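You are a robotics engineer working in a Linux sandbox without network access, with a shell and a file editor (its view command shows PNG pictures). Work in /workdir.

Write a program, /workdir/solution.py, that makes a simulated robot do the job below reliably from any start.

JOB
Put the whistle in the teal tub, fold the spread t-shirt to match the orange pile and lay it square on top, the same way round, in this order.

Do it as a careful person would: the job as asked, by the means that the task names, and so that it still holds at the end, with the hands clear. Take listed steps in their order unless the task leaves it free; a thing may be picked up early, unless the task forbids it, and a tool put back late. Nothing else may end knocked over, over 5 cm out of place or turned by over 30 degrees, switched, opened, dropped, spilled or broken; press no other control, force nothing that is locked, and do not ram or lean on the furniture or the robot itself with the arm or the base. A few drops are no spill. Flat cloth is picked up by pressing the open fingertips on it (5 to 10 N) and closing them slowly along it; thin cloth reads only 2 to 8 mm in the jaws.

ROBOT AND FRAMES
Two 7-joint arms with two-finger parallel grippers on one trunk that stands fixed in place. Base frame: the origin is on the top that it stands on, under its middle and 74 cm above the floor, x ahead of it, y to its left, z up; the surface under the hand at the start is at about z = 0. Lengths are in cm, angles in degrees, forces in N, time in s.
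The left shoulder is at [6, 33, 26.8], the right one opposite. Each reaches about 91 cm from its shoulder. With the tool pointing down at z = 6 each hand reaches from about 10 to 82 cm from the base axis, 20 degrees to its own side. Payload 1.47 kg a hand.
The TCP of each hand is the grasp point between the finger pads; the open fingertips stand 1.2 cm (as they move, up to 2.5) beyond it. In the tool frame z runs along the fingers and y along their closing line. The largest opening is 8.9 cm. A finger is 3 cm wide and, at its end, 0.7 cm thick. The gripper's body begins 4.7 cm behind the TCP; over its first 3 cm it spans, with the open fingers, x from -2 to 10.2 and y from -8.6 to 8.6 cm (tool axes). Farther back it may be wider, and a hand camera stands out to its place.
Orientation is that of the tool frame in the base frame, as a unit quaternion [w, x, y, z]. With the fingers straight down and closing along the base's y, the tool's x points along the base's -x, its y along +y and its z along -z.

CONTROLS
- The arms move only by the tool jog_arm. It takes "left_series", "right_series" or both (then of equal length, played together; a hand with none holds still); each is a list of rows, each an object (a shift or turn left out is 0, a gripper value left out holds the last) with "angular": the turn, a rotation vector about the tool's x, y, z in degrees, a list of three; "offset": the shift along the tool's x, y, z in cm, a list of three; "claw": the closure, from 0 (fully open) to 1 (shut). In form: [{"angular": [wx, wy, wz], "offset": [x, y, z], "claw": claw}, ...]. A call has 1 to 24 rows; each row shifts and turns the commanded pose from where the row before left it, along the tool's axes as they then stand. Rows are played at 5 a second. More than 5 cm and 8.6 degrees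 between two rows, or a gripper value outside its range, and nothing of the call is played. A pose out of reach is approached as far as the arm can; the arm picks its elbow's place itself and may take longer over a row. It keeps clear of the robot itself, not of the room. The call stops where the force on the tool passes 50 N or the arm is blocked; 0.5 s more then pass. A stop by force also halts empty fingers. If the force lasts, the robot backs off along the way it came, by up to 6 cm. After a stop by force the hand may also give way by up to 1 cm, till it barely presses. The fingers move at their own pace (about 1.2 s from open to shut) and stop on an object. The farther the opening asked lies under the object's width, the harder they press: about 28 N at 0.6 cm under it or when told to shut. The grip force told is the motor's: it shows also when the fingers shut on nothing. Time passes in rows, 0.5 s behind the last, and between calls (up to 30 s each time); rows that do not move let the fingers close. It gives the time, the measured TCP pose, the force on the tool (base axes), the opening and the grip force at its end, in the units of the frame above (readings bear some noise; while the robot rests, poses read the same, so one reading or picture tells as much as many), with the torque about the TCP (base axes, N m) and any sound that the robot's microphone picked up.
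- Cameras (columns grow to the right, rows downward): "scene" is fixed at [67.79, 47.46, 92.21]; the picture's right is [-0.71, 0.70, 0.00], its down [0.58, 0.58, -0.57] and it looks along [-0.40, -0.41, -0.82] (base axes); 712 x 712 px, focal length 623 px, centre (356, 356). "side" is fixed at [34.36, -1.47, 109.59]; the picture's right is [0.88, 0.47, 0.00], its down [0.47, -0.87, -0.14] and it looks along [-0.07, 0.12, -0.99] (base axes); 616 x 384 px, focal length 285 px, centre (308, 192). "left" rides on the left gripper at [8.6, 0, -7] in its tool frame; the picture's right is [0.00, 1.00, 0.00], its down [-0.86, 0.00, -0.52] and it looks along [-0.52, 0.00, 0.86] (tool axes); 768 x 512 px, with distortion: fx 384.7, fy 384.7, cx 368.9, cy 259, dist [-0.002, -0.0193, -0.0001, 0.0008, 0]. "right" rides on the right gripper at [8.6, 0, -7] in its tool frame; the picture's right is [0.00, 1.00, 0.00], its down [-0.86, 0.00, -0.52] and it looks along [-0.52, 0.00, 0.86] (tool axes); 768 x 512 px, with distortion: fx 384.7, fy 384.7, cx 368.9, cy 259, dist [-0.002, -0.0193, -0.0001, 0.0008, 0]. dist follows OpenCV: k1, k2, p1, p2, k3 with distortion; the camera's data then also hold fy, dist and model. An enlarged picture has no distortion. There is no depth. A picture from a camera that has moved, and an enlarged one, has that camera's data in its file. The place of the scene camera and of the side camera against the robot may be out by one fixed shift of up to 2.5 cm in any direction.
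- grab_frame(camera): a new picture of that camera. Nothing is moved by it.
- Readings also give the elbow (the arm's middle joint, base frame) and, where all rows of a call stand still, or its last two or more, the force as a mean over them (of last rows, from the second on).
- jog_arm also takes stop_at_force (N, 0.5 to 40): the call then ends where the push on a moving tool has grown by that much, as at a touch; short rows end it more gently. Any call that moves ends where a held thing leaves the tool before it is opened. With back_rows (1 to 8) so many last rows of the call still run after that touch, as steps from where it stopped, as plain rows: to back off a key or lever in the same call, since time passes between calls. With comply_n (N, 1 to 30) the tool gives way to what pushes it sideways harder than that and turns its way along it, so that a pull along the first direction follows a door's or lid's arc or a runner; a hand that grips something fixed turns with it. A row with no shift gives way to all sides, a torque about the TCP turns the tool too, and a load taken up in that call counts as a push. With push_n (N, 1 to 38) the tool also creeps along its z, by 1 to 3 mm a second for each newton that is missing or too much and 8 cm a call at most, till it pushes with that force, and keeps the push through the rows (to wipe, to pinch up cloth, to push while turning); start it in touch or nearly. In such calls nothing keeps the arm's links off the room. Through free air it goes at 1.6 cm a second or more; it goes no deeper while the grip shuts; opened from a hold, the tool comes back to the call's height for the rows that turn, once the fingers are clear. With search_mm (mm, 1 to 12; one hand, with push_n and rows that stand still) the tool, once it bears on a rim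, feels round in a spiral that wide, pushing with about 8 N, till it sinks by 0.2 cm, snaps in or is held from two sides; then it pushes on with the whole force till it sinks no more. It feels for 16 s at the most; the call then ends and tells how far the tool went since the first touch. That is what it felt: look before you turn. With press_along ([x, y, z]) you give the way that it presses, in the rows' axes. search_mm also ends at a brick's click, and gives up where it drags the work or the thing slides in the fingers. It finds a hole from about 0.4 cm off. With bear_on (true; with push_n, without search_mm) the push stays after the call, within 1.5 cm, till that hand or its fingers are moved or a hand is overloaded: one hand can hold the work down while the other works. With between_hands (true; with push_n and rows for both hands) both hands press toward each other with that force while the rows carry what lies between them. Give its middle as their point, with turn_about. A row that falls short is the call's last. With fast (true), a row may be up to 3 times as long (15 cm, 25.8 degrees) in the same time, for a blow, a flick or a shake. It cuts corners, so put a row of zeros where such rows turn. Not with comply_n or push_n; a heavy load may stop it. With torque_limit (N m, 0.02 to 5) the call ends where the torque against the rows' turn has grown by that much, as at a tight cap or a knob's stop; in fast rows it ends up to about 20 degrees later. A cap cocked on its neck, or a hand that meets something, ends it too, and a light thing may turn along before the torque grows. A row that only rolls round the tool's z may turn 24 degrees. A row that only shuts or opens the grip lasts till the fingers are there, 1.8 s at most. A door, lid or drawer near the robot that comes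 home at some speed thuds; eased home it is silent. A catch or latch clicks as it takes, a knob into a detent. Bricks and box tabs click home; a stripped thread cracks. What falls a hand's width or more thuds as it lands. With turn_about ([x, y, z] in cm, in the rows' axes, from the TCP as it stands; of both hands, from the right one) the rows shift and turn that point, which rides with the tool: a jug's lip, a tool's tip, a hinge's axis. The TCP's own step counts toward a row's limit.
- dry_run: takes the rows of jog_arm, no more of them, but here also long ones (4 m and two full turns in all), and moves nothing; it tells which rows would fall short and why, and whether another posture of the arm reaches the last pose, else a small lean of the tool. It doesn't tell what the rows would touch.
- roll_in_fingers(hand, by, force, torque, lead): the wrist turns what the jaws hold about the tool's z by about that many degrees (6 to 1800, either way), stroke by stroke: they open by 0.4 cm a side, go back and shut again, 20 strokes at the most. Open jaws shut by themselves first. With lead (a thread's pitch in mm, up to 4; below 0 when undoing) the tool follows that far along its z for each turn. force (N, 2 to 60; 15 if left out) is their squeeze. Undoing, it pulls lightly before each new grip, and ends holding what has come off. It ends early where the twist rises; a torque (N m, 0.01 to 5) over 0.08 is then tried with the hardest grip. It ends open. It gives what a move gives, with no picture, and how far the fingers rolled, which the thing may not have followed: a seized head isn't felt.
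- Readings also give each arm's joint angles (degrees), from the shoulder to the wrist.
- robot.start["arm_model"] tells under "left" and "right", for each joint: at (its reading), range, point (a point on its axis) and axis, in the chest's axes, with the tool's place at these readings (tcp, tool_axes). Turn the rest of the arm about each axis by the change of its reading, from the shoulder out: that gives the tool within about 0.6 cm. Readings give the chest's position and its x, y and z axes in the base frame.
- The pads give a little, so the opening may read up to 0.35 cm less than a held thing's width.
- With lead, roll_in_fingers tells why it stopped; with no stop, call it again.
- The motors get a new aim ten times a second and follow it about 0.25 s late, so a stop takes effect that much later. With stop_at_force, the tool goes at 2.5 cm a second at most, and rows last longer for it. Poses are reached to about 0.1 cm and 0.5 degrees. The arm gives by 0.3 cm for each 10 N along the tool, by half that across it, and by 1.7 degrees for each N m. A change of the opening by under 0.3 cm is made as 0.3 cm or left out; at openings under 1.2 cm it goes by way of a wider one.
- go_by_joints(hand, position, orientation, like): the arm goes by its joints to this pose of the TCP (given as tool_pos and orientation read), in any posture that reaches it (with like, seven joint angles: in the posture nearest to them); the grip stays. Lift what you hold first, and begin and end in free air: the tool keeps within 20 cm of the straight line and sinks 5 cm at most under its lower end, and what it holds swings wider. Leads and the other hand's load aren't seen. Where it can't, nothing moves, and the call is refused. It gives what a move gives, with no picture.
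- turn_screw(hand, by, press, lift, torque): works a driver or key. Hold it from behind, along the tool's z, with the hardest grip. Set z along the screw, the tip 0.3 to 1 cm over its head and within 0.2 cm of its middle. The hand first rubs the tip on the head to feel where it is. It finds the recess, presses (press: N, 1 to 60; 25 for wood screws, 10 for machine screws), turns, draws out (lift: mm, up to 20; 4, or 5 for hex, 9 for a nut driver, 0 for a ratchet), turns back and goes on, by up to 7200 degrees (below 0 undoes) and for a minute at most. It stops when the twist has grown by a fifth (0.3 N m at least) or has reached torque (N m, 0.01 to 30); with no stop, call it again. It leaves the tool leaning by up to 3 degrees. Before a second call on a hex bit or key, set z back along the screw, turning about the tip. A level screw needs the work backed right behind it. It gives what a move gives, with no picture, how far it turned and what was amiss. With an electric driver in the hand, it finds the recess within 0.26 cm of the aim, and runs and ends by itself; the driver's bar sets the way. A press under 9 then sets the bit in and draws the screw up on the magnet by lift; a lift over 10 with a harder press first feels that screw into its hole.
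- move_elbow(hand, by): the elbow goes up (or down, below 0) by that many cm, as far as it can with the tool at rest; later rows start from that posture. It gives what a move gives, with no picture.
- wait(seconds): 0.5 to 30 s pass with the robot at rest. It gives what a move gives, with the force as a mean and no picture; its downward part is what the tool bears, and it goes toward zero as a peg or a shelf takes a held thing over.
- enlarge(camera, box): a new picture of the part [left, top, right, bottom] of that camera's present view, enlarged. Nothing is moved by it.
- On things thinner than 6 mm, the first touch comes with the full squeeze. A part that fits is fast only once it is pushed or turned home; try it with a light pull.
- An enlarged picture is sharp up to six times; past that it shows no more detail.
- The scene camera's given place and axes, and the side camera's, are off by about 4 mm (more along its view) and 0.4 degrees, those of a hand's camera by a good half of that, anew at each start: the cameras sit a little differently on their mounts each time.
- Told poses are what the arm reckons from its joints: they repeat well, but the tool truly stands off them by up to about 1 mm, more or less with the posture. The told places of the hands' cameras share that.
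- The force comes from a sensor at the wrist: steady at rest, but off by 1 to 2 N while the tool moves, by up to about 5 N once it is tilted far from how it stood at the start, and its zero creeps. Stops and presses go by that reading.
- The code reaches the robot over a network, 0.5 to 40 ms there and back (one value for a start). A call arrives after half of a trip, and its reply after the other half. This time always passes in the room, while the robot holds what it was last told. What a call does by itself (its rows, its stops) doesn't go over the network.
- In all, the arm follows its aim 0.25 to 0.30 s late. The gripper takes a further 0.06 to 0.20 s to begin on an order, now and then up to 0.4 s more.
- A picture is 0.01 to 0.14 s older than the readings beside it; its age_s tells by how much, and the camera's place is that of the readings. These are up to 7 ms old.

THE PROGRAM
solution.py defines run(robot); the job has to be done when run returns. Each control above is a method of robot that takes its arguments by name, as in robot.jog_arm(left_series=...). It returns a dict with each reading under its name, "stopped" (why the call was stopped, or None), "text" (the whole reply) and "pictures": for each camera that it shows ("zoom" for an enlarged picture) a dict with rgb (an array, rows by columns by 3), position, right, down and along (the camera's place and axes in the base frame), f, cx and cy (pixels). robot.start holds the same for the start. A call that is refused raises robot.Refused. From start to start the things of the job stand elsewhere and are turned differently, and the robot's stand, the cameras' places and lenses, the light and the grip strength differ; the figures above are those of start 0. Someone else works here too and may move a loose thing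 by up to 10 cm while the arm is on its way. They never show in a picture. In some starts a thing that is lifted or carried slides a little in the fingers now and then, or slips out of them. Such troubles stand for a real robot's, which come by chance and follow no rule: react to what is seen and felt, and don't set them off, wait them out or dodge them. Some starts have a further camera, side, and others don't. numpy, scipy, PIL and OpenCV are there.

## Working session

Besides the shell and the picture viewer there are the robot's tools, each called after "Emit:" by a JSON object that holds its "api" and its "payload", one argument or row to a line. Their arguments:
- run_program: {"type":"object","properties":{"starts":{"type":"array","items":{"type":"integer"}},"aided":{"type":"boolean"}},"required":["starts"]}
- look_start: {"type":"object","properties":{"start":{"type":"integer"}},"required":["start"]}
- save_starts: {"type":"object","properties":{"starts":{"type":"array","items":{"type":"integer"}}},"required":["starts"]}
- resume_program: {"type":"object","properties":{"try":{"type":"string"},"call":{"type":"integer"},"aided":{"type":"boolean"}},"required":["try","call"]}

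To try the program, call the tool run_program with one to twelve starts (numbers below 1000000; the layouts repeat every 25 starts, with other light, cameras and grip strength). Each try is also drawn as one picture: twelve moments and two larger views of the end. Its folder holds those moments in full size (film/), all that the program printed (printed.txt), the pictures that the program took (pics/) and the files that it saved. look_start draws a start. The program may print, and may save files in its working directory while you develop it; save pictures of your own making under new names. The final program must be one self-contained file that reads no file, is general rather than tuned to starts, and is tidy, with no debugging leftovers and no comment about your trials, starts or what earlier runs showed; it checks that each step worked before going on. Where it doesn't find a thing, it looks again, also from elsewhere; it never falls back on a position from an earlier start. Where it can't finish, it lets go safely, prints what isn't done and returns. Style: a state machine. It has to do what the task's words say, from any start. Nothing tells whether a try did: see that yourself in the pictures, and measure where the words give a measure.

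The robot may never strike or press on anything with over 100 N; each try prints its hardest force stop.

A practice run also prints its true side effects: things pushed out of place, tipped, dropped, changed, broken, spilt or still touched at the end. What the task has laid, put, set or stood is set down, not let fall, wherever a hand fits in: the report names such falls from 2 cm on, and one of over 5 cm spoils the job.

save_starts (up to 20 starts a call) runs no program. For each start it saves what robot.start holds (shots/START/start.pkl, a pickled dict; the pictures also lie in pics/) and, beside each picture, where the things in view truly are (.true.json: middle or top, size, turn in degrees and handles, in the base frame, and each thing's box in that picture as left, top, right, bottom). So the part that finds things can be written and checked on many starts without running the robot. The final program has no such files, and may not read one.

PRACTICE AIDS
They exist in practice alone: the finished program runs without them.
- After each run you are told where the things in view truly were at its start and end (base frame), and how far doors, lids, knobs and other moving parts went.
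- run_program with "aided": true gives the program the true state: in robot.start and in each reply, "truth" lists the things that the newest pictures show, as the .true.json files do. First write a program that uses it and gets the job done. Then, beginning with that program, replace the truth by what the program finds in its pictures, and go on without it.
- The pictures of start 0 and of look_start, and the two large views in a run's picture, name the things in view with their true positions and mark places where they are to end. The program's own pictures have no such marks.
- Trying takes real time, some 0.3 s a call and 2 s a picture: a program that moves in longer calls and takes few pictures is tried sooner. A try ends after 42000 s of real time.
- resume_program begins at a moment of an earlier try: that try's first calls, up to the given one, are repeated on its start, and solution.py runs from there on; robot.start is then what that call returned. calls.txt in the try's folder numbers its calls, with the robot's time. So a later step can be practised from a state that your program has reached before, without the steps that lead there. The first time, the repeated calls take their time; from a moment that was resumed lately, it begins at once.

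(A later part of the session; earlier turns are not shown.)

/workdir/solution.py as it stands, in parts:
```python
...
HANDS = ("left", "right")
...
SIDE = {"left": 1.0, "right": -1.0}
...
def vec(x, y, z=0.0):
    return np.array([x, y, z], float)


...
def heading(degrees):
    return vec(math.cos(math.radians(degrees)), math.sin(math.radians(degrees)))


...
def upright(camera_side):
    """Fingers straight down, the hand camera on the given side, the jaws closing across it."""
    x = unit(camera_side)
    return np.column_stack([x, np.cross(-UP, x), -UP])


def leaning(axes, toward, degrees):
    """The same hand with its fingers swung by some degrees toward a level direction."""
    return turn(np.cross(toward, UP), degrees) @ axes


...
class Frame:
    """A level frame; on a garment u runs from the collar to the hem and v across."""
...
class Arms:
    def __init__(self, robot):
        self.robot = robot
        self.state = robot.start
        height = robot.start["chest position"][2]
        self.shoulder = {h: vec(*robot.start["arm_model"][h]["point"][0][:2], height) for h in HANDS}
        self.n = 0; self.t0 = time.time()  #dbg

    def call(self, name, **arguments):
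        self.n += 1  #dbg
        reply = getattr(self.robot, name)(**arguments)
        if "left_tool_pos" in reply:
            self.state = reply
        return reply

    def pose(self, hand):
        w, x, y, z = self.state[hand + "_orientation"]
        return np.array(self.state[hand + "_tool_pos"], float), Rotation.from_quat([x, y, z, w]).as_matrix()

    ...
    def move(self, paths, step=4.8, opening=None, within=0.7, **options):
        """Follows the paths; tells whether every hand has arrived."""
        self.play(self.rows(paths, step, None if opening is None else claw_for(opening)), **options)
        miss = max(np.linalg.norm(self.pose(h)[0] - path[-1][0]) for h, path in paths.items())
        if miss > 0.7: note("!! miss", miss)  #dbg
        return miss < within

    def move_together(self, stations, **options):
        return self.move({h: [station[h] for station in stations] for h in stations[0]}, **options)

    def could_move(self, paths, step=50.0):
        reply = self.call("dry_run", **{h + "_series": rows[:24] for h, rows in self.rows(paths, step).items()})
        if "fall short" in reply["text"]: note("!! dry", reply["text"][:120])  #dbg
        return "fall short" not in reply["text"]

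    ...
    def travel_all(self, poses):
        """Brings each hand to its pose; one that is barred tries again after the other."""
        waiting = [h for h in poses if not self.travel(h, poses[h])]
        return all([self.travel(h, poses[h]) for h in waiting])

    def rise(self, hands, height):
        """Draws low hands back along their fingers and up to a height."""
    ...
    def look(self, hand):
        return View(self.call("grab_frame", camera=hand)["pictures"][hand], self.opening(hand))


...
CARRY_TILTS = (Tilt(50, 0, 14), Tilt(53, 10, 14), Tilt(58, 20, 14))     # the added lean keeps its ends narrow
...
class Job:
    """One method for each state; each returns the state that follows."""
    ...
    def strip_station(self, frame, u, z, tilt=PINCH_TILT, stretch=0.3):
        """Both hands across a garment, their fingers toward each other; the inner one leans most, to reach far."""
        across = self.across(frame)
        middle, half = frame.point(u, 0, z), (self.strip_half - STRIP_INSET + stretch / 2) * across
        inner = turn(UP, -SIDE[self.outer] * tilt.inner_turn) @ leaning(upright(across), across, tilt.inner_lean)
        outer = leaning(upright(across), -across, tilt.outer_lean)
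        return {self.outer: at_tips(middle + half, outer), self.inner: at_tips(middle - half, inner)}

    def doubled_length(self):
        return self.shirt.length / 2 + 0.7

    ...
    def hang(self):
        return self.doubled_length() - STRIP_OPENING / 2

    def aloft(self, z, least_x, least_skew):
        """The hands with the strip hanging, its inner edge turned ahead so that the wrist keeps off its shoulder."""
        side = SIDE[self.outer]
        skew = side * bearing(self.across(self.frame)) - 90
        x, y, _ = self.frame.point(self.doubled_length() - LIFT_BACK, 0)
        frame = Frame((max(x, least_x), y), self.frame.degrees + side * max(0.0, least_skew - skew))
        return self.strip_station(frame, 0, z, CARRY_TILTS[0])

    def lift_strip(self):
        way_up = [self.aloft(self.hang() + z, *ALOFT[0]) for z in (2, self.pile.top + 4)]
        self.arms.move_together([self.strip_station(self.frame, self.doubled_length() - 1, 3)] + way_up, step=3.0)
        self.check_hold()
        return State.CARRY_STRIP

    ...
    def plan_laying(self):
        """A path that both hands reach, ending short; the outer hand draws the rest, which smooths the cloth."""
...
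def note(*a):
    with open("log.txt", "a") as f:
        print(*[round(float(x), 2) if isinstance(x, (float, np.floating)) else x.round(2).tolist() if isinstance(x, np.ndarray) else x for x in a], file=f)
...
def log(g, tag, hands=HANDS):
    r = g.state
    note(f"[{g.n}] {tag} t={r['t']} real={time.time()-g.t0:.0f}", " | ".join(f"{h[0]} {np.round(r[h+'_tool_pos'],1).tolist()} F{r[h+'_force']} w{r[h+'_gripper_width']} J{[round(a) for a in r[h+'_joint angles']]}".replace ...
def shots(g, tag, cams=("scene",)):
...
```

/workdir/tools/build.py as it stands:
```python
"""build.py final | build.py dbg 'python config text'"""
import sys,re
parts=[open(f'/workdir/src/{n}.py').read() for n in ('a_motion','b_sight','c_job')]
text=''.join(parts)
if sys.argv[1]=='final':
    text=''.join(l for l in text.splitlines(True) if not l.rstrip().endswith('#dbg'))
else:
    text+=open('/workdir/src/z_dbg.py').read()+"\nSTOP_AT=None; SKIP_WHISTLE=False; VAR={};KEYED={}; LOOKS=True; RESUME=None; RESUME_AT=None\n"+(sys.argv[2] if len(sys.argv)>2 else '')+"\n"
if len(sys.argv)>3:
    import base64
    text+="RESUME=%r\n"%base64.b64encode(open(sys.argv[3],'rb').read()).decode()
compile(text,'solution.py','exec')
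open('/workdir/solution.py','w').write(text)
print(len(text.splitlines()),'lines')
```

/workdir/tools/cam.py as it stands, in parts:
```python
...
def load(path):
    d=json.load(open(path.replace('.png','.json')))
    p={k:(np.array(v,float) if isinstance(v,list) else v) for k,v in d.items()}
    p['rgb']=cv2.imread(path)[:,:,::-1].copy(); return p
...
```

Emit:
{"api": "run_program", "payload": {
  "starts": [717,700,702,704,709,719]
}}

```text
start 717: the program ran to its end; ended at 271 s after 136 calls; force stops 0; side effects: none; picture: runs/028_start717/film.png
truly, at the start (base frame, cm): whistle middle [43.6, -24.4, 0.9], turned 88.0 degrees; teal tub top [13.8, 46.8, 0.4], turned 117.0 degrees; orange t-shirt middle [31.9, 7.0, 0.2], its own corners (two of the hem, then the upper outer ends) [[54.4, -15.3, 0.2], [60.6, 20.6, 0.3], [24.0, 36.2, 0.3], [14.8, -17.9, 0.3]], the middle of its top edge [9.8, 10.8, 0.2], 100% lying open; folded orange t-shirt middle [45.5, 55.3, 3.1], turned 91.0 degrees; folded orange t-shirt middle [44.7, 54.8, 1.0], turned 89.0 degrees; teal tub middle [13.8, 46.8, 2.0], turned 117.0 degrees
truly, at the end (base frame, cm): whistle middle [43.6, -24.4, 0.9], turned 88.0 degrees; teal tub top [13.8, 46.8, 0.4], turned 117.0 degrees; orange t-shirt middle [31.9, 7.0, 0.2], its own corners (two of the hem, then the upper outer ends) [[54.4, -15.3, 0.2], [60.6, 20.6, 0.3], [24.0, 36.2, 0.3], [14.8, -17.9, 0.3]], the middle of its top edge [9.8, 10.8, 0.2], 100% lying open

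start 700: the program ran to its end; ended at 260 s after 131 calls; force stops 0; side effects: none; picture: runs/028_start700/film.png
truly, at the start (base frame, cm): whistle middle [51.2, -26.1, 0.9], turned -80.0 degrees; teal tub top [22.6, 46.7, 0.4], turned 73.0 degrees; orange t-shirt middle [31.9, 0.7, 0.2], its own corners (two of the hem, then the upper outer ends) [[60.1, -13.8, 0.2], [55.1, 22.3, 0.3], [15.6, 26.1, 0.3], [23.1, -28.2, 0.3]], the middle of its top edge [9.7, -2.4, 0.2], 100% lying open; folded orange t-shirt middle [45.5, 45.3, 3.1], turned 91.0 degrees; folded orange t-shirt middle [44.7, 44.8, 1.0], turned 89.0 degrees; teal tub middle [22.6, 46.7, 2.0], turned 73.0 degrees
truly, at the end (base frame, cm): whistle middle [51.2, -26.1, 0.9], turned -80.0 degrees; teal tub top [22.6, 46.7, 0.4], turned 73.0 degrees; orange t-shirt middle [31.9, 0.7, 0.2], its own corners (two of the hem, then the upper outer ends) [[60.1, -13.8, 0.2], [55.1, 22.3, 0.3], [15.6, 26.1, 0.3], [23.1, -28.2, 0.3]], the middle of its top edge [9.7, -2.4, 0.2], 100% lying open

start 702: the program ran to its end; ended at 279 s after 136 calls; force stops 0; side effects: none; picture: runs/028_start702/film.png
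truly, at the start (base frame, cm): whistle middle [22.9, -32.4, 0.9], turned -12.0 degrees; teal tub top [21.4, 35.6, 0.4], turned 76.0 degrees; orange t-shirt middle [34.1, 0.9, 0.2], its own corners (two of the hem, then the upper outer ends) [[61.3, -15.5, 0.2], [58.7, 20.9, 0.3], [19.5, 27.4, 0.3], [23.3, -27.3, 0.3]], the middle of its top edge [11.7, -0.6, 0.2], 100% lying open; folded orange t-shirt middle [45.5, 45.3, 3.1], turned 91.0 degrees; folded orange t-shirt middle [44.7, 44.8, 1.0], turned 89.0 degrees; teal tub middle [21.4, 35.6, 2.0], turned 76.0 degrees
truly, at the end (base frame, cm): whistle middle [22.9, -32.4, 0.9], turned -12.0 degrees; teal tub top [21.4, 35.6, 0.4], turned 76.0 degrees; orange t-shirt middle [34.1, 0.9, 0.2], its own corners (two of the hem, then the upper outer ends) [[61.3, -15.5, 0.2], [58.7, 20.9, 0.3], [19.5, 27.4, 0.3], [23.3, -27.3, 0.3]], the middle of its top edge [11.7, -0.6, 0.2], 100% lying open; teal tub middle [21.4, 35.6, 2.0], turned 76.0 degrees; folded orange t-shirt middle [45.5, 45.3, 3.1], turned 91.0 degrees; folded orange t-shirt middle [44.7, 44.8, 1.0], turned 89.0 degrees

start 704: the program ran to its end; ended at 254 s after 126 calls; force stops 0; side effects: none; picture: runs/028_start704/film.png
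truly, at the start (base frame, cm): whistle middle [41.5, -20.2, 0.9], turned 170.0 degrees; teal tub top [19.6, 35.3, 0.4], turned 93.0 degrees; orange t-shirt middle [34.1, 0.9, 0.2], its own corners (two of the hem, then the upper outer ends) [[61.3, -15.5, 0.2], [58.7, 20.9, 0.3], [19.5, 27.4, 0.3], [23.3, -27.3, 0.3]], the middle of its top edge [11.7, -0.6, 0.2], 100% lying open; folded orange t-shirt middle [45.5, 45.3, 3.1], turned 91.0 degrees; folded orange t-shirt middle [44.7, 44.8, 1.0], turned 89.0 degrees; teal tub middle [19.6, 35.3, 2.0], turned 93.0 degrees
truly, at the end (base frame, cm): whistle middle [41.5, -20.2, 0.9], turned 170.0 degrees; teal tub top [19.6, 35.3, 0.4], turned 93.0 degrees; orange t-shirt middle [34.1, 0.9, 0.2], its own corners (two of the hem, then the upper outer ends) [[61.3, -15.5, 0.2], [58.7, 20.9, 0.3], [19.5, 27.4, 0.3], [23.3, -27.3, 0.3]], the middle of its top edge [11.7, -0.6, 0.2], 100% lying open

start 709: the program ran to its end; ended at 269 s after 126 calls; force stops 0; side effects: none; picture: runs/028_start709/film.png
truly, at the start (base frame, cm): whistle middle [31.8, -31.1, 0.9], turned 133.0 degrees; teal tub top [22.6, 34.9, 0.4], turned 90.0 degrees; orange t-shirt middle [30.0, 2.1, 0.2], its own corners (two of the hem, then the upper outer ends) [[56.4, -15.5, 0.2], [55.5, 21.0, 0.3], [16.7, 29.1, 0.9], [18.0, -25.7, 0.3]], the middle of its top edge [7.6, 1.5, 0.2], 100% lying open; folded orange t-shirt middle [45.5, 45.3, 3.1], turned 91.0 degrees; folded orange t-shirt middle [44.7, 44.8, 1.0], turned 89.0 degrees; teal tub middle [22.6, 34.9, 2.0], turned 90.0 degrees
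truly, at the end (base frame, cm): whistle middle [31.8, -31.1, 0.9], turned 133.0 degrees; teal tub top [22.6, 34.9, 0.4], turned 90.0 degrees; orange t-shirt middle [30.0, 2.1, 0.2], its own corners (two of the hem, then the upper outer ends) [[56.4, -15.5, 0.2], [55.5, 21.0, 0.3], [16.7, 29.1, 0.9], [18.0, -25.7, 0.3]], the middle of its top edge [7.6, 1.5, 0.2], 100% lying open; teal tub middle [22.6, 34.9, 2.0], turned 90.0 degrees; folded orange t-shirt middle [45.5, 45.3, 3.1], turned 91.0 degrees; folded orange t-shirt middle [44.7, 44.8, 1.0], turned 89.0 degrees

start 719: the program ran to its end; ended at 281 s after 131 calls; force stops 0; side effects: none; picture: runs/028_start719/film.png
truly, at the start (base frame, cm): whistle middle [48.3, -39.6, 0.9], turned 171.0 degrees; teal tub top [21.4, 48.5, 0.4], turned 70.0 degrees; orange t-shirt middle [33.4, -0.8, 0.2], its own corners (two of the hem, then the upper outer ends) [[58.9, -19.7, 0.2], [59.8, 16.8, 0.3], [21.4, 27.0, 0.3], [20.0, -27.9, 0.3]], the middle of its top edge [11.0, -0.2, 0.2], 100% lying open; folded orange t-shirt middle [45.5, 45.3, 3.1], turned 91.0 degrees; folded orange t-shirt middle [44.7, 44.8, 1.0], turned 89.0 degrees
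truly, at the end (base frame, cm): whistle middle [48.3, -39.6, 0.9], turned 171.0 degrees; teal tub top [21.4, 48.5, 0.4], turned 70.0 degrees; orange t-shirt middle [33.4, -0.8, 0.2], its own corners (two of the hem, then the upper outer ends) [[58.9, -19.7, 0.2], [59.8, 16.8, 0.3], [21.4, 27.0, 0.3], [20.0, -27.9, 0.3]], the middle of its top edge [11.0, -0.2, 0.2], 100% lying open; folded orange t-shirt middle [45.5, 45.3, 3.1], turned 91.0 degrees; folded orange t-shirt middle [44.7, 44.8, 1.0], turned 89.0 degrees
```

```bash
cd /workdir && cat runs/028_*/log.txt | grep CASE | awk '{print $2,$7}' | sort | uniq -c; grep -h CASE runs/028_*/log.txt | grep -v dryok | cut -c1-150
```

```text
     42 noturn FAIL
      6 noturn dryok
     24 real dryok
CASE noturn 30.9 5.4 -14 55 FAIL [149,-60,-43] [132,-49,-49] detour [175,-97,-92] detour [175,-97,-92] [176,-67,-61]
CASE noturn 32.2 -0.5 -15 45 FAIL [131,-65,-41] [128,-60,-56] detour [169,-99,-95] detour [168,-99,-95] [176,-59,-54]
CASE noturn 31.5 -1.7 -15 35 FAIL [126,-66,-39] [137,-66,-64] detour [167,-100,-95] detour [167,-100,-95] [175,-48,-46]
CASE noturn 33.0 2.8 -16 55 FAIL [140,-64,-43] [132,-55,-53] detour [174,-99,-95] detour [174,-99,-94] [176,-64,-58]
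CASE noturn 32.5 2.8 -10 35 FAIL [136,-67,-37] [132,-59,-53] detour [173,-99,-95] detour [173,-99,-95] [176,-51,-48]
CASE noturn 30.5 1.3 -11 35 FAIL [134,-68,-41] [133,-61,-56] detour [170,-99,-95] detour [170,-99,-95] [176,-50,-47]
CASE noturn 33.6 -1.5 -16 35 FAIL [127,-68,-39] [125,-62,-55] detour [167,-100,-95] detour [167,-100,-94] [175,-48,-46]
CASE noturn 32.2 3.1 -15 45 FAIL [142,-64,-44] [134,-55,-54] detour [174,-99,-95] detour [174,-99,-95] [175,-63,-57]
CASE noturn 30.0 0.6 -11 55 FAIL [132,-66,-39] [137,-64,-60] detour [169,-100,-95] detour [169,-99,-95] [175,-60,-55]
CASE noturn 30.6 -0.8 -12 55 FAIL [86,-2,30] [111,-56,-45] detour [167,-99,-95] detour [167,-99,-95] [175,-59,-54]
CASE noturn 31.4 -0.6 -11 35 FAIL [127,-68,-36] [128,-64,-56] detour [167,-100,-95] detour [167,-100,-95] [175,-48,-45]
CASE noturn 31.3 5.7 -10 55 FAIL [145,-62,-38] [132,-52,-48] detour [175,-97,-93] detour [175,-97,-93] [176,-66,-60]
CASE noturn 30.6 2.4 -9 45 FAIL [135,-64,-35] [130,-59,-53] detour [172,-99,-95] detour [172,-99,-95] [176,-62,-57]
CASE noturn 33.0 2.3 -13 45 FAIL [96,6,34] [114,-50,-42] detour [172,-99,-94] detour [172,-99,-94] [175,-62,-56]
CASE noturn 33.9 3.1 -16 55 FAIL [140,-66,-42] [134,-56,-54] detour [174,-99,-95] detour [174,-99,-94] [175,-65,-59]
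CASE noturn 32.2 4.2 -12 55 FAIL [141,-64,-38] [133,-54,-51] detour [175,-99,-95] detour [175,-99,-94] [175,-64,-58]
CASE noturn 32.2 4.4 -15 55 FAIL [146,-58,-42] [127,-48,-47] detour [175,-98,-94] detour [175,-98,-94] [175,-66,-60]
CASE noturn 33.2 5.1 -10 55 FAIL [114,19,43] [123,-49,-42] detour [175,-98,-94] detour [175,-98,-94] [176,-66,-60]
CASE noturn 32.4 1.3 -9 35 FAIL [117,12,42] [121,-57,-48] detour [170,-99,-95] detour [170,-99,-95] [175,-50,-47]
CASE noturn 30.1 3.9 -9 55 FAIL [140,-64,-38] [131,-56,-50] detour [174,-98,-95] detour [174,-99,-94] [175,-65,-59]
CASE noturn 30.8 -0.1 -15 55 FAIL [132,-67,-44] [140,-64,-64] detour [169,-100,-95] detour [169,-100,-95] [176,-60,-55]
CASE noturn 31.9 -0.4 -9 55 FAIL [96,2,34] [123,-63,-52] detour [167,-100,-95] detour [167,-100,-95] [175,-58,-53]
CASE noturn 30.4 2.1 -9 55 FAIL [135,-64,-36] [128,-59,-51] detour [171,-99,-94] detour [171,-99,-94] [176,-62,-56]
CASE noturn 33.4 2.2 -8 55 FAIL [133,-66,-32] [129,-61,-52] detour [171,-99,-95] detour [171,-99,-95] [175,-62,-56]
CASE noturn 30.9 3.7 -14 45 FAIL [144,-62,-45] [134,-53,-53] detour [175,-99,-94] detour [175,-98,-94] [175,-66,-59]
CASE noturn 31.2 2.1 -12 55 FAIL [95,4,32] [114,-51,-42] detour [172,-99,-94] detour [172,-99,-94] [176,-62,-55]
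CASE noturn 30.6 -0.2 -9 55 FAIL [91,0,33] [122,-61,-51] detour [167,-100,-95] detour [167,-100,-95] [176,-59,-54]
CASE noturn 31.3 1.9 -11 45 FAIL [89,4,33] [119,-54,-45] detour [171,-99,-95] detour [171,-99,-95] [175,-62,-56]
CASE noturn 30.1 2.7 -12 35 FAIL [140,-66,-44] [135,-58,-56] detour [173,-99,-94] detour [173,-99,-94] [175,-52,-48]
CASE noturn 32.8 3.0 -9 45 FAIL [136,-66,-35] [131,-59,-52] detour [172,-100,-94] detour [172,-99,-94] [176,-62,-56]
CASE noturn 31.2 4.8 -8 45 FAIL [141,-66,-38] [136,-58,-53] detour [175,-99,-95] detour [175,-99,-95] [175,-66,-60]
CASE noturn 30.6 0.7 -11 55 FAIL [131,-68,-39] [130,-62,-55] detour [169,-100,-95] detour [169,-100,-95] [175,-60,-54]
CASE noturn 32.9 0.6 -10 35 FAIL [98,6,36] [123,-61,-51] detour [169,-100,-94] detour [168,-99,-94] [176,-50,-47]
CASE noturn 33.3 -1.2 -12 55 FAIL [126,-69,-36] [125,-64,-55] detour [167,-100,-95] detour [167,-100,-95] [175,-58,-52]
CASE noturn 32.0 1.9 -9 45 FAIL [118,13,42] [122,-57,-47] detour [171,-99,-95] detour [171,-99,-95] [175,-61,-55]
CASE noturn 31.3 3.7 -11 55 FAIL [141,-62,-38] [129,-54,-49] detour [174,-99,-95] detour [174,-98,-95] [175,-65,-59]
CASE noturn 33.5 4.3 -10 45 FAIL [113,18,44] [122,-50,-43] detour [175,-99,-95] detour [175,-99,-95] [176,-65,-59]
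CASE noturn 30.4 0.0 -8 45 FAIL [90,0,33] [122,-60,-50] detour [168,-100,-95] detour [168,-100,-95] [175,-59,-54]
CASE noturn 31.8 4.2 -9 35 FAIL [140,-67,-38] [136,-59,-54] detour [175,-99,-95] detour [174,-99,-95] [176,-52,-49]
CASE noturn 32.9 -0.7 -10 35 FAIL [97,4,36] [122,-62,-52] detour [167,-100,-95] detour [167,-100,-95] [176,-48,-46]
CASE noturn 30.6 3.0 -11 35 FAIL [90,4,32] [116,-49,-42] detour [173,-99,-94] detour [173,-99,-94] [175,-51,-48]
CASE noturn 30.1 1.6 -10 45 FAIL [92,2,32] [115,-54,-44] detour [170,-99,-94] detour [170,-99,-94] [175,-61,-56]
```

```bash
cd /workdir && cat > exp/air2.py <<'E'


def run(robot):
    global ALOFT, shots, log
    rng = np.random.default_rng(int(abs(robot.start["pictures"]["left"]["position"][0] * 1e3 + robot.start["pictures"]["left"]["position"][1] * 1e5)))
    j = Job(robot); arms = j.arms; j.outer, j.inner = HANDS
    class S: length = 49.8
    j.shirt = S; j.strip_half = 10.1; j.folded = [1, -1]; j.check_hold = lambda: None
    J = lambda h="right": [round(a) for a in np.array(arms.state[h + "_joint angles"])[[0, 1, 5]]]
    V = [(0, -3), (22, 0), (24, 7), (24, 7), (28, 15)]
    for k in range(N_CASES):
        v = V[k % 5]
        x, y, deg = (rng.uniform(30, 37), rng.uniform(-4, 9), rng.uniform(-20, -6))
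        py = rng.choice([35.3, 45.3, 55.3])
        p = object.__new__(Pile); p.length, p.width, p.top = 24.0, 21.2, 4.3; p.middle = vec(45.5, py); p.frame = Frame(p.middle - 12 * heading(1), 1); j.pile = p
        u = j.doubled_length(); j.frame = Frame(vec(x, y) - u * heading(deg), deg)
        axes = leaning(upright(vec(1, 0)), vec(1, 0), 22)
        arms.travel_all({h: (vec(38, SIDE[h] * 23, 45), axes) for h in HANDS})
        ok = arms.travel_all(j.strip_station(j.frame, u, 14, stretch=0))
        a = ok and arms.move_together([j.strip_station(j.frame, u, z, stretch=0) for z in (4, 1.2)]); out = [J()]
        if not a: note("CASE", v[0], v[1], "nopinch", ok, round(x, 1), round(y, 1), round(deg)); arms.rise(HANDS, 22); continue
        path, _ = j.plan_laying()
        def pred(v):
            st = [j.strip_station(j.frame, u - 1, 3)] + [j.aloft(j.hang() + z, *v) for z in (2, p.top + 4)] + path[:1]
            return int(arms.could_move({h: [s[h] for s in st] for h in HANDS}, 4.0))
        pr = pred(v); allp = "".join(str(pred(w)) for w in V[:3] + V[4:])
        ALOFT = (v,)
        j.lift_strip(); out.append(J())
        d = int(arms.could_move({h: [path[0][h]] for h in HANDS}, 3.5))
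        note("CASE", v[0], v[1], "pred", pr, "real", d, allp, round(x, 1), round(y, 1), round(deg), round(py), *[str(o).replace(" ", "") for o in out])
N_CASES = 20
E
python3 tools/build.py dbg '' && cat exp/air2.py >> solution.py
```

```text
1393 lines
```

Emit:
{"api": "run_program", "payload": {
  "starts": [717,700,702,704,709]
}}

```text
start 717: the program ran to its end; ended at 318 s after 240 calls; force stops 0; side effects: none; picture: runs/029_start717/film.png
truly, at the start (base frame, cm): whistle middle [43.6, -24.4, 0.9], turned 88.0 degrees; teal tub top [13.8, 46.8, 0.4], turned 117.0 degrees; orange t-shirt middle [31.9, 7.0, 0.2], its own corners (two of the hem, then the upper outer ends) [[54.4, -15.3, 0.2], [60.6, 20.6, 0.3], [24.0, 36.2, 0.3], [14.8, -17.9, 0.3]], the middle of its top edge [9.8, 10.8, 0.2], 100% lying open; folded orange t-shirt middle [45.5, 55.3, 3.1], turned 91.0 degrees; folded orange t-shirt middle [44.7, 54.8, 1.0], turned 89.0 degrees; teal tub middle [13.8, 46.8, 2.0], turned 117.0 degrees
truly, at the end (base frame, cm): whistle middle [43.6, -24.4, 0.9], turned 88.0 degrees; teal tub top [13.8, 46.8, 0.4], turned 117.0 degrees; orange t-shirt middle [31.9, 7.0, 0.2], its own corners (two of the hem, then the upper outer ends) [[54.4, -15.3, 0.2], [60.6, 20.6, 0.3], [24.0, 36.2, 0.3], [14.8, -17.9, 0.3]], the middle of its top edge [9.8, 10.8, 0.2], 100% lying open

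start 700: the program ran to its end; ended at 307 s after 240 calls; force stops 0; side effects: none; picture: runs/029_start700/film.png
truly, at the start (base frame, cm): whistle middle [51.2, -26.1, 0.9], turned -80.0 degrees; teal tub top [22.6, 46.7, 0.4], turned 73.0 degrees; orange t-shirt middle [31.9, 0.7, 0.2], its own corners (two of the hem, then the upper outer ends) [[60.1, -13.8, 0.2], [55.1, 22.3, 0.3], [15.6, 26.1, 0.3], [23.1, -28.2, 0.3]], the middle of its top edge [9.7, -2.4, 0.2], 100% lying open; folded orange t-shirt middle [45.5, 45.3, 3.1], turned 91.0 degrees; folded orange t-shirt middle [44.7, 44.8, 1.0], turned 89.0 degrees; teal tub middle [22.6, 46.7, 2.0], turned 73.0 degrees
truly, at the end (base frame, cm): whistle middle [51.2, -26.1, 0.9], turned -80.0 degrees; teal tub top [22.6, 46.7, 0.4], turned 73.0 degrees; orange t-shirt middle [31.9, 0.7, 0.2], its own corners (two of the hem, then the upper outer ends) [[60.1, -13.8, 0.2], [55.1, 22.3, 0.3], [15.6, 26.1, 0.3], [23.1, -28.2, 0.3]], the middle of its top edge [9.7, -2.4, 0.2], 100% lying open

start 702: the program ran to its end; ended at 327 s after 240 calls; force stops 0; side effects: none; picture: runs/029_start702/film.png
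truly, at the start (base frame, cm): whistle middle [22.9, -32.4, 0.9], turned -12.0 degrees; teal tub top [21.4, 35.6, 0.4], turned 76.0 degrees; orange t-shirt middle [34.1, 0.9, 0.2], its own corners (two of the hem, then the upper outer ends) [[61.3, -15.5, 0.2], [58.7, 20.9, 0.3], [19.5, 27.4, 0.3], [23.3, -27.3, 0.3]], the middle of its top edge [11.7, -0.6, 0.2], 100% lying open; folded orange t-shirt middle [45.5, 45.3, 3.1], turned 91.0 degrees; folded orange t-shirt middle [44.7, 44.8, 1.0], turned 89.0 degrees; teal tub middle [21.4, 35.6, 2.0], turned 76.0 degrees
truly, at the end (base frame, cm): whistle middle [22.9, -32.4, 0.9], turned -12.0 degrees; teal tub top [21.4, 35.6, 0.4], turned 76.0 degrees; orange t-shirt middle [34.1, 0.9, 0.2], its own corners (two of the hem, then the upper outer ends) [[61.3, -15.5, 0.2], [58.7, 20.9, 0.3], [19.5, 27.4, 0.3], [23.3, -27.3, 0.3]], the middle of its top edge [11.7, -0.6, 0.2], 100% lying open; teal tub middle [21.4, 35.6, 2.0], turned 76.0 degrees

start 704: the program ran to its end; ended at 300 s after 240 calls; force stops 0; side effects: none; picture: runs/029_start704/film.png
truly, at the start (base frame, cm): whistle middle [41.5, -20.2, 0.9], turned 170.0 degrees; teal tub top [19.6, 35.3, 0.4], turned 93.0 degrees; orange t-shirt middle [34.1, 0.9, 0.2], its own corners (two of the hem, then the upper outer ends) [[61.3, -15.5, 0.2], [58.7, 20.9, 0.3], [19.5, 27.4, 0.3], [23.3, -27.3, 0.3]], the middle of its top edge [11.7, -0.6, 0.2], 100% lying open; folded orange t-shirt middle [45.5, 45.3, 3.1], turned 91.0 degrees; folded orange t-shirt middle [44.7, 44.8, 1.0], turned 89.0 degrees; teal tub middle [19.6, 35.3, 2.0], turned 93.0 degrees
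truly, at the end (base frame, cm): whistle middle [41.5, -20.2, 0.9], turned 170.0 degrees; teal tub top [19.6, 35.3, 0.4], turned 93.0 degrees; orange t-shirt middle [34.1, 0.9, 0.2], its own corners (two of the hem, then the upper outer ends) [[61.3, -15.5, 0.2], [58.7, 20.9, 0.3], [19.5, 27.4, 0.3], [23.3, -27.3, 0.3]], the middle of its top edge [11.7, -0.6, 0.2], 100% lying open

start 709: the program ran to its end; ended at 300 s after 233 calls; force stops 0; side effects: none; picture: runs/029_start709/film.png
truly, at the start (base frame, cm): whistle middle [31.8, -31.1, 0.9], turned 133.0 degrees; teal tub top [22.6, 34.9, 0.4], turned 90.0 degrees; orange t-shirt middle [30.0, 2.1, 0.2], its own corners (two of the hem, then the upper outer ends) [[56.4, -15.5, 0.2], [55.5, 21.0, 0.3], [16.7, 29.1, 0.9], [18.0, -25.7, 0.3]], the middle of its top edge [7.6, 1.5, 0.2], 100% lying open; folded orange t-shirt middle [45.5, 45.3, 3.1], turned 91.0 degrees; folded orange t-shirt middle [44.7, 44.8, 1.0], turned 89.0 degrees; teal tub middle [22.6, 34.9, 2.0], turned 90.0 degrees
truly, at the end (base frame, cm): whistle middle [31.8, -31.1, 0.9], turned 133.0 degrees; teal tub top [22.6, 34.9, 0.4], turned 90.0 degrees; orange t-shirt middle [30.0, 2.1, 0.2], its own corners (two of the hem, then the upper outer ends) [[56.4, -15.5, 0.2], [55.5, 21.0, 0.3], [16.7, 29.1, 0.9], [18.0, -25.7, 0.3]], the middle of its top edge [7.6, 1.5, 0.2], 100% lying open
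```

```bash
cd /workdir && cat runs/029_*/log.txt | grep CASE | awk '{print $2,$3,$4,$5,$6,$7}' | sort | uniq -c; echo; cat runs/029_*/log.txt | grep CASE | awk '{print $8}' | sort | uniq -c; grep -h CASE runs/029_*/log.txt | grep -E "^CASE (24|28).* (0 real|real 0)" | cut -c1-150
```

```text
      1 0 -3 pred 0 real 0
      2 0 -3 pred 1 real 0
     17 0 -3 pred 1 real 1
      1 22 0 pred 1 real 0
     19 22 0 pred 1 real 1
      1 24 7 nopinch False 31.0 -3.3
      1 24 7 pred 1 real 0
     38 24 7 pred 1 real 1
     20 28 15 pred 1 real 1

      1 -18
      3 0011
      4 0111
     92 1111
CASE 24 7 pred 1 real 0 1111 31.0 3.1 -7 45 [118,13,41] [143,-73,-61]
```

```bash
cd /workdir; for d in runs/021_*; do grep -E "strip pinch|CARRY_STRIP" $d/log.txt | sed 's/.*| r \(\[[^]]*\]\).*J/\1 J/' | head -2 | tr '\n' ' '; echo; done | head -14; python3 - <<'E'
import pickle
s=pickle.load(open('/workdir/shots/17/start.pkl','rb'))
m=s['arm_model']['right']
for k,v in m.items(): print(k,v)
E
```

```text
[37.9,-7.0,3.2] J[75,17,-49,145,90,48,-144] [28.1,-8.5,33.3] J[48,-55,-23,157,38,53,-81] 
[33.2,-8.1,3.1] J[134,-23,-108,154,79,21,-148] [23.1,-9.4,33.8] J[44,-65,-15,160,33,60,-71] 
[34.9,-5.9,3.2] J[88,18,-58,151,102,52,-149] [24.9,-6.7,33.5] J[48,-62,-14,163,40,48,-72] 
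[34.8,-4.8,3.1] J[15,9,27,148,6,19,125] [44.6,-4.9,33.9] J[7,-9,19,112,22,69,109] 
[39.2,-9.2,3.2] J[64,16,-42,145,86,48,-145] [29.1,-10.5,33.5] J[42,-54,-22,156,38,58,-84] 
[34.3,-10.9,3.2] J[47,6,-24,154,84,40,-148] [24.1,-12.6,33.6] J[27,-64,-16,162,44,71,-88] 
[39.1,-8.8,3.1] J[62,18,-42,145,90,54,-150] [29.1,-9.9,33.6] J[41,-53,-21,156,40,58,-85] 
[34.6,-3.4,3.2] J[98,22,-63,148,99,50,-141] [24.4,-4.8,33.7] J[56,-60,-17,163,41,43,-74] 
[38.9,-6.2,3.2] J[72,18,-45,143,91,47,-143] [28.9,-7.5,34.1] J[48,-52,-21,155,40,52,-81] 
[34.5,-1.8,3.2] J[99,25,-63,149,110,56,-144] [24.3,-2.0,33.4] J[56,-53,-9,158,37,40,-62] 
[38.0,-7.2,3.1] J[72,18,-47,144,88,49,-145] [28.0,-9.0,33.5] J[47,-55,-25,157,40,56,-85] 
[34.4,-5.6,3.1] J[93,18,-62,152,105,52,-149] [24.3,-6.0,33.3] J[49,-63,-12,164,41,46,-70] 
at [7.86, 21.82, 31.17, 82.94, -11.33, 78.37, -140.51]
range [[-175.0, 175.0], [-116.0, 118.0], [-175.0, 175.0], [-3.0, 181.0], [-175.0, 175.0], [-95.0, 178.0], [-175.0, 175.0]]
point [[6.0, -33.0, 0.0], [6.0, -33.0, 0.0], [16.79, -31.51, 27.2], [20.55, -28.25, 25.53], [48.59, -7.12, 26.08], [48.59, -7.12, 26.08], [54.46, -2.28, 16.38]]
axis [[0.0, 0.0, 1.0], [-0.1367, 0.9906, 0.0], [0.3682, 0.0508, 0.9283], [-0.593, 0.7819, 0.1924], [0.756, 0.6228, -0.2015], [-0.6359, 0.7718, 0.0], [0.0, 0.0001, -1.0]]
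slides [False, False, False, False, False, False, False]
tcp [54.46, -2.28, 1.4]
tool_axes [[-1.0, 0.0001, 0.0], [0.0001, 1.0, 0.0001], [0.0, 0.0001, -1.0]]
```

```bash
cd /workdir && cat > exp/air2.py <<'E'


def run(robot):
    global ALOFT, shots, log
    rng = np.random.default_rng(int(abs(robot.start["pictures"]["left"]["position"][0] * 1e3 + robot.start["pictures"]["left"]["position"][1] * 1e5)))
    j = Job(robot); arms = j.arms; j.outer, j.inner = HANDS
    class S: length = 49.8
    j.shirt = S; j.strip_half = 10.1; j.folded = [1, -1]; j.check_hold = lambda: None
    J = lambda h="right": [round(a) for a in np.array(arms.state[h + "_joint angles"])]
    E = lambda h="right": [round(a) for a in np.array(arms.state[h + "_elbow"])]
    for k in range(N_CASES):
        x, y, deg = (rng.uniform(30, 34), rng.uniform(-2, 6), rng.uniform(-16, -9))
        py = rng.choice([35.3, 45.3, 55.3])
        p = object.__new__(Pile); p.length, p.width, p.top = 24.0, 21.2, 4.3; p.middle = vec(45.5, py); p.frame = Frame(p.middle - 12 * heading(1), 1); j.pile = p
        u = j.doubled_length(); j.frame = Frame(vec(x, y) - u * heading(deg), deg)
        axes = leaning(upright(vec(1, 0)), vec(1, 0), 22)
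        arms.travel_all({h: (vec(38, SIDE[h] * 23, 45), axes) for h in HANDS})
        ok = arms.travel_all(j.strip_station(j.frame, u, 14, stretch=0)); out = [J()]
        a = ok and arms.move_together([j.strip_station(j.frame, u, z, stretch=0) for z in (4, 1.2)]); out += [J()]
        if not a: note("CASE", "nopinch", ok, round(x, 1), round(y, 1), round(deg)); arms.rise(HANDS, 22); continue
        path, _ = j.plan_laying(); way = {h: [path[0][h]] for h in HANDS}
        ALOFT = ((0, -99),)
        j.lift_strip(); out += [J(), E()]
        if arms.could_move(way, 3.5): note("CASE ok"); continue
        mode = k % 3; d = False
        if mode == 1: arms.move_together([j.aloft(j.hang() + p.top + 4, 24, 7)], step=3.0); out += ["turn", J(), E()]
        for n in range(2):
            before = arms.pose("right")[0]
            try: r = arms.call("move_elbow", hand="right", by=-25 if mode == 2 else 25)
            except robot.Refused as e: out += ["refused"]; break
            d = arms.could_move(way, 3.5); out += [J(), E(), int(d), round(float(np.linalg.norm(arms.pose("right")[0] - before)), 1)]
            if d: break
        c = d and arms.move(way, step=3.5); out += [J()]
        if d: arms.move_together([j.strip_station(Frame((42, 6), 10), 0, 34, CARRY_TILTS[0])], step=4.5)
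        note("CASE", mode, "dry", int(d), "real", int(c), *[str(o).replace(" ", "") for o in out])
N_CASES = 6
E
python3 tools/build.py dbg '' && cat exp/air2.py >> solution.py
```

```text
1393 lines
```

Emit:
{"api": "run_program", "payload": {
  "starts": [717,700,719]
}}

```text
start 717: the program ran to its end; ended at 118 s after 68 calls; force stops 0; side effects: none; picture: runs/030_start717/film.png
truly, at the start (base frame, cm): whistle middle [43.6, -24.4, 0.9], turned 88.0 degrees; teal tub top [13.8, 46.8, 0.4], turned 117.0 degrees; orange t-shirt middle [31.9, 7.0, 0.2], its own corners (two of the hem, then the upper outer ends) [[54.4, -15.3, 0.2], [60.6, 20.6, 0.3], [24.0, 36.2, 0.3], [14.8, -17.9, 0.3]], the middle of its top edge [9.8, 10.8, 0.2], 100% lying open; folded orange t-shirt middle [45.5, 55.3, 3.1], turned 91.0 degrees; folded orange t-shirt middle [44.7, 54.8, 1.0], turned 89.0 degrees; teal tub middle [13.8, 46.8, 2.0], turned 117.0 degrees
truly, at the end (base frame, cm): whistle middle [43.6, -24.4, 0.9], turned 88.0 degrees; teal tub top [13.8, 46.8, 0.4], turned 117.0 degrees; orange t-shirt middle [31.9, 7.0, 0.2], its own corners (two of the hem, then the upper outer ends) [[54.4, -15.3, 0.2], [60.6, 20.6, 0.3], [24.0, 36.2, 0.3], [14.8, -17.9, 0.3]], the middle of its top edge [9.8, 10.8, 0.2], 100% lying open

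start 700: the program ran to its end; ended at 118 s after 68 calls; force stops 0; side effects: none; picture: runs/030_start700/film.png
truly, at the start (base frame, cm): whistle middle [51.2, -26.1, 0.9], turned -80.0 degrees; teal tub top [22.6, 46.7, 0.4], turned 73.0 degrees; orange t-shirt middle [31.9, 0.7, 0.2], its own corners (two of the hem, then the upper outer ends) [[60.1, -13.8, 0.2], [55.1, 22.3, 0.3], [15.6, 26.1, 0.3], [23.1, -28.2, 0.3]], the middle of its top edge [9.7, -2.4, 0.2], 100% lying open; folded orange t-shirt middle [45.5, 45.3, 3.1], turned 91.0 degrees; folded orange t-shirt middle [44.7, 44.8, 1.0], turned 89.0 degrees; teal tub middle [22.6, 46.7, 2.0], turned 73.0 degrees
truly, at the end (base frame, cm): whistle middle [51.2, -26.1, 0.9], turned -80.0 degrees; teal tub top [22.6, 46.7, 0.4], turned 73.0 degrees; orange t-shirt middle [31.9, 0.7, 0.2], its own corners (two of the hem, then the upper outer ends) [[60.1, -13.8, 0.2], [55.1, 22.3, 0.3], [15.6, 26.1, 0.3], [23.1, -28.2, 0.3]], the middle of its top edge [9.7, -2.4, 0.2], 100% lying open

start 719: the program ran to its end; ended at 122 s after 68 calls; force stops 0; side effects: none; picture: runs/030_start719/film.png
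truly, at the start (base frame, cm): whistle middle [48.3, -39.6, 0.9], turned 171.0 degrees; teal tub top [21.4, 48.5, 0.4], turned 70.0 degrees; orange t-shirt middle [33.4, -0.8, 0.2], its own corners (two of the hem, then the upper outer ends) [[58.9, -19.7, 0.2], [59.8, 16.8, 0.3], [21.4, 27.0, 0.3], [20.0, -27.9, 0.3]], the middle of its top edge [11.0, -0.2, 0.2], 100% lying open; folded orange t-shirt middle [45.5, 45.3, 3.1], turned 91.0 degrees; folded orange t-shirt middle [44.7, 44.8, 1.0], turned 89.0 degrees
truly, at the end (base frame, cm): whistle middle [48.3, -39.6, 0.9], turned 171.0 degrees; teal tub top [21.4, 48.5, 0.4], turned 70.0 degrees; orange t-shirt middle [33.4, -0.8, 0.2], its own corners (two of the hem, then the upper outer ends) [[58.9, -19.7, 0.2], [59.8, 16.8, 0.3], [21.4, 27.0, 0.3], [20.0, -27.9, 0.3]], the middle of its top edge [11.0, -0.2, 0.2], 100% lying open
```

```bash
cd /workdir && grep -h CASE runs/030_*/log.txt | sort | cut -c6-330
```

```text
0 dry 0 real 0 [82,-37,-28,171,62,-1,-85] [138,-62,-103,171,27,-45,-91] [140,-60,-28,146,114,-62,-119] [25,-46,45] [101,-46,-16,139,148,-38,-154] [11,-50,51] 0 0.1 [93,-44,-14,138,158,-36,-164] [8,-50,51] 0 0.0 [93,-44,-14,138,158,-36,-164]
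0 dry 0 real 0 [85,-32,-38,165,59,6,-92] [135,-66,-98,164,42,-36,-111] [132,-59,-31,142,122,-53,-137] [23,-48,46] [100,-44,-25,136,158,-36,-174] [11,-50,51] 0 0.0 [101,-45,-26,136,158,-36,-174] [11,-50,51] 0 0.0 [101,-45,-26,136,158,-36,-174]
0 dry 0 real 0 [87,-32,-35,165,68,0,-94] [139,-67,-101,166,36,-43,-101] [135,-58,-31,143,116,-56,-126] [24,-47,46] [99,-43,-21,136,152,-36,-162] [10,-49,52] 0 0.1 [92,-41,-19,135,162,-34,-172] [8,-48,52] 0 0.0 [92,-41,-19,135,162,-34,-172]
0 dry 0 real 0 [88,-30,-41,162,61,6,-95] [136,-67,-98,161,46,-35,-115] [134,-60,-34,140,121,-54,-138] [24,-48,45] [105,-44,-29,134,154,-37,-172] [13,-49,51] 0 0.1 [106,-44,-30,134,154,-37,-172] [13,-49,51] 0 0.0 [106,-44,-30,134,154,-37,-172]
0 dry 0 real 0 [90,-32,-42,165,56,2,-88] [137,-64,-100,164,36,-37,-103] [128,-55,-31,140,124,-50,-138] [21,-48,47] [100,-42,-25,135,158,-35,-172] [11,-49,52] 0 0.1 [100,-42,-25,135,157,-36,-172] [11,-49,52] 0 0.0 [100,-42,-25,135,157,-36,-172]
0 dry 0 real 0 [97,-33,-45,165,54,-3,-84] [142,-62,-102,164,33,-39,-97] [129,-52,-31,139,123,-49,-135] [21,-47,48] [96,-39,-22,133,161,-34,-174] [10,-47,53] 0 0.0 [96,-39,-23,133,161,-34,-174] [10,-47,53] 0 0.0 [96,-39,-23,133,161,-34,-174]
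1 dry 0 real 0 [104,-33,-47,166,52,-9,-78] [150,-59,-105,165,27,-44,-85] [130,-48,-29,140,121,-48,-127] [20,-46,50] turn [147,-68,-47,127,124,-57,-167] [30,-44,41] [141,-62,-49,126,132,-52,-173] [28,-45,43] 0 0.0 [140,-61,-49,125,134,-51,-175] [27,-45,44] 0 0.1 [140,-61,-49,125,134,-51,-175]
1 dry 0 real 0 [66,-40,-23,173,58,9,-87] [126,-66,-98,172,38,-39,-106] [137,-67,-25,148,117,-65,-124] [26,-48,43] turn [147,-85,-37,135,120,-73,-161] [32,-46,34] [133,-72,-42,132,134,-59,-175] [27,-50,39] 0 0.0 [133,-73,-42,132,134,-59,-175] [27,-50,39] 0 0.0 [133,-73,-42,132,134,-59,-175]
1 dry 0 real 0 [76,-29,-34,163,65,12,-99] [97,8,-58,155,118,37,-149] [124,-58,-32,140,129,-49,-147] [21,-50,46] turn [141,-75,-42,131,127,-62,-169] [29,-47,38] [136,-70,-44,130,132,-57,-174] [27,-49,40] 0 0.0 [135,-69,-44,130,133,-56,-175] [27,-49,41] 0 0.0 [135,-69,-44,130,133,-56,-175]
1 dry 0 real 0 [78,-33,-30,166,66,7,-95] [94,4,-50,158,126,32,-154] [116,-51,-25,140,137,-44,-148] [17,-50,49] turn [139,-71,-44,130,130,-58,-171] [28,-48,40] [137,-69,-44,130,132,-56,-173] [28,-48,41] 0 0.0 [136,-68,-45,130,134,-55,-175] [27,-48,42] 0 0.0 [136,-68,-45,130,134,-55,-175]
1 dry 0 real 0 [86,-30,-39,163,62,6,-94] [136,-68,-98,162,44,-37,-113] [135,-60,-33,141,119,-55,-136] [24,-48,45] turn [146,-74,-43,130,123,-63,-165] [30,-45,38] [137,-66,-46,128,133,-55,-174] [27,-48,42] 0 0.0 [137,-66,-46,128,133,-55,-174] [27,-47,42] 0 0.0 [137,-66,-46,128,133,-55,-174]
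1 dry 0 real 0 [95,-29,-45,160,64,3,-96] [140,-66,-99,160,41,-38,-108] [135,-57,-35,139,119,-53,-136] [24,-47,46] turn [146,-72,-45,129,123,-61,-166] [30,-45,40] [139,-64,-47,127,133,-53,-174] [27,-46,43] 0 0.1 [139,-64,-47,127,133,-53,-174] [27,-46,43] 0 0.0 [139,-64,-47,127,133,-53,-174]
2 dry 0 real 0 [69,-36,-25,170,60,13,-93] [98,0,-58,161,121,32,-156] [117,-58,-24,142,137,-48,-149] [18,-52,46] [170,-86,-28,150,102,-94,-117] [35,-35,34] 0 0.1 [170,-86,-28,150,102,-94,-117] [35,-35,34] 0 0.0 [170,-86,-28,150,102,-94,-117]
2 dry 0 real 0 [73,-37,-28,170,61,6,-89] [130,-65,-100,170,34,-40,-102] [128,-60,-26,145,122,-56,-130] [22,-50,46] [165,-80,-31,148,100,-90,-113] [34,-37,36] 0 0.1 [169,-82,-31,149,99,-94,-112] [34,-36,35] 0 0.0 [169,-82,-31,149,99,-94,-112]
2 dry 0 real 0 [85,-34,-30,167,70,1,-93] [140,-66,-101,169,33,-44,-98] [137,-57,-29,144,118,-56,-125] [24,-46,47] [175,-81,-34,147,96,-94,-111] [34,-33,36] 0 0.1 [175,-81,-34,147,96,-94,-111] [34,-33,36] 0 0.0 [175,-81,-34,147,96,-94,-111]
2 dry 0 real 0 [91,-32,-39,164,68,-2,-94] [140,-65,-101,165,34,-42,-98] [134,-55,-31,142,116,-54,-126] [23,-47,47] [173,-81,-36,145,93,-93,-113] [34,-34,35] 0 0.1 [173,-82,-36,145,93,-93,-113] [34,-34,35] 0 0.0 [173,-82,-36,145,93,-93,-113]
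2 dry 0 real 0 [92,-30,-40,162,65,4,-95] [142,-66,-100,162,40,-39,-106] [138,-58,-33,141,118,-54,-132] [24,-46,46] [175,-84,-36,144,94,-92,-118] [35,-32,34] 0 0.0 [175,-84,-36,144,94,-92,-118] [35,-33,34] 0 0.0 [175,-84,-36,144,94,-92,-118]
2 dry 0 real 0 [94,-34,-42,166,54,-2,-84] [141,-62,-102,166,32,-38,-96] [128,-53,-29,141,124,-48,-135] [21,-48,48] [175,-83,-35,145,94,-94,-115] [35,-33,35] 0 0.1 [175,-83,-35,145,94,-94,-115] [35,-33,35] 0 0.0 [175,-83,-35,145,94,-94,-115]
```

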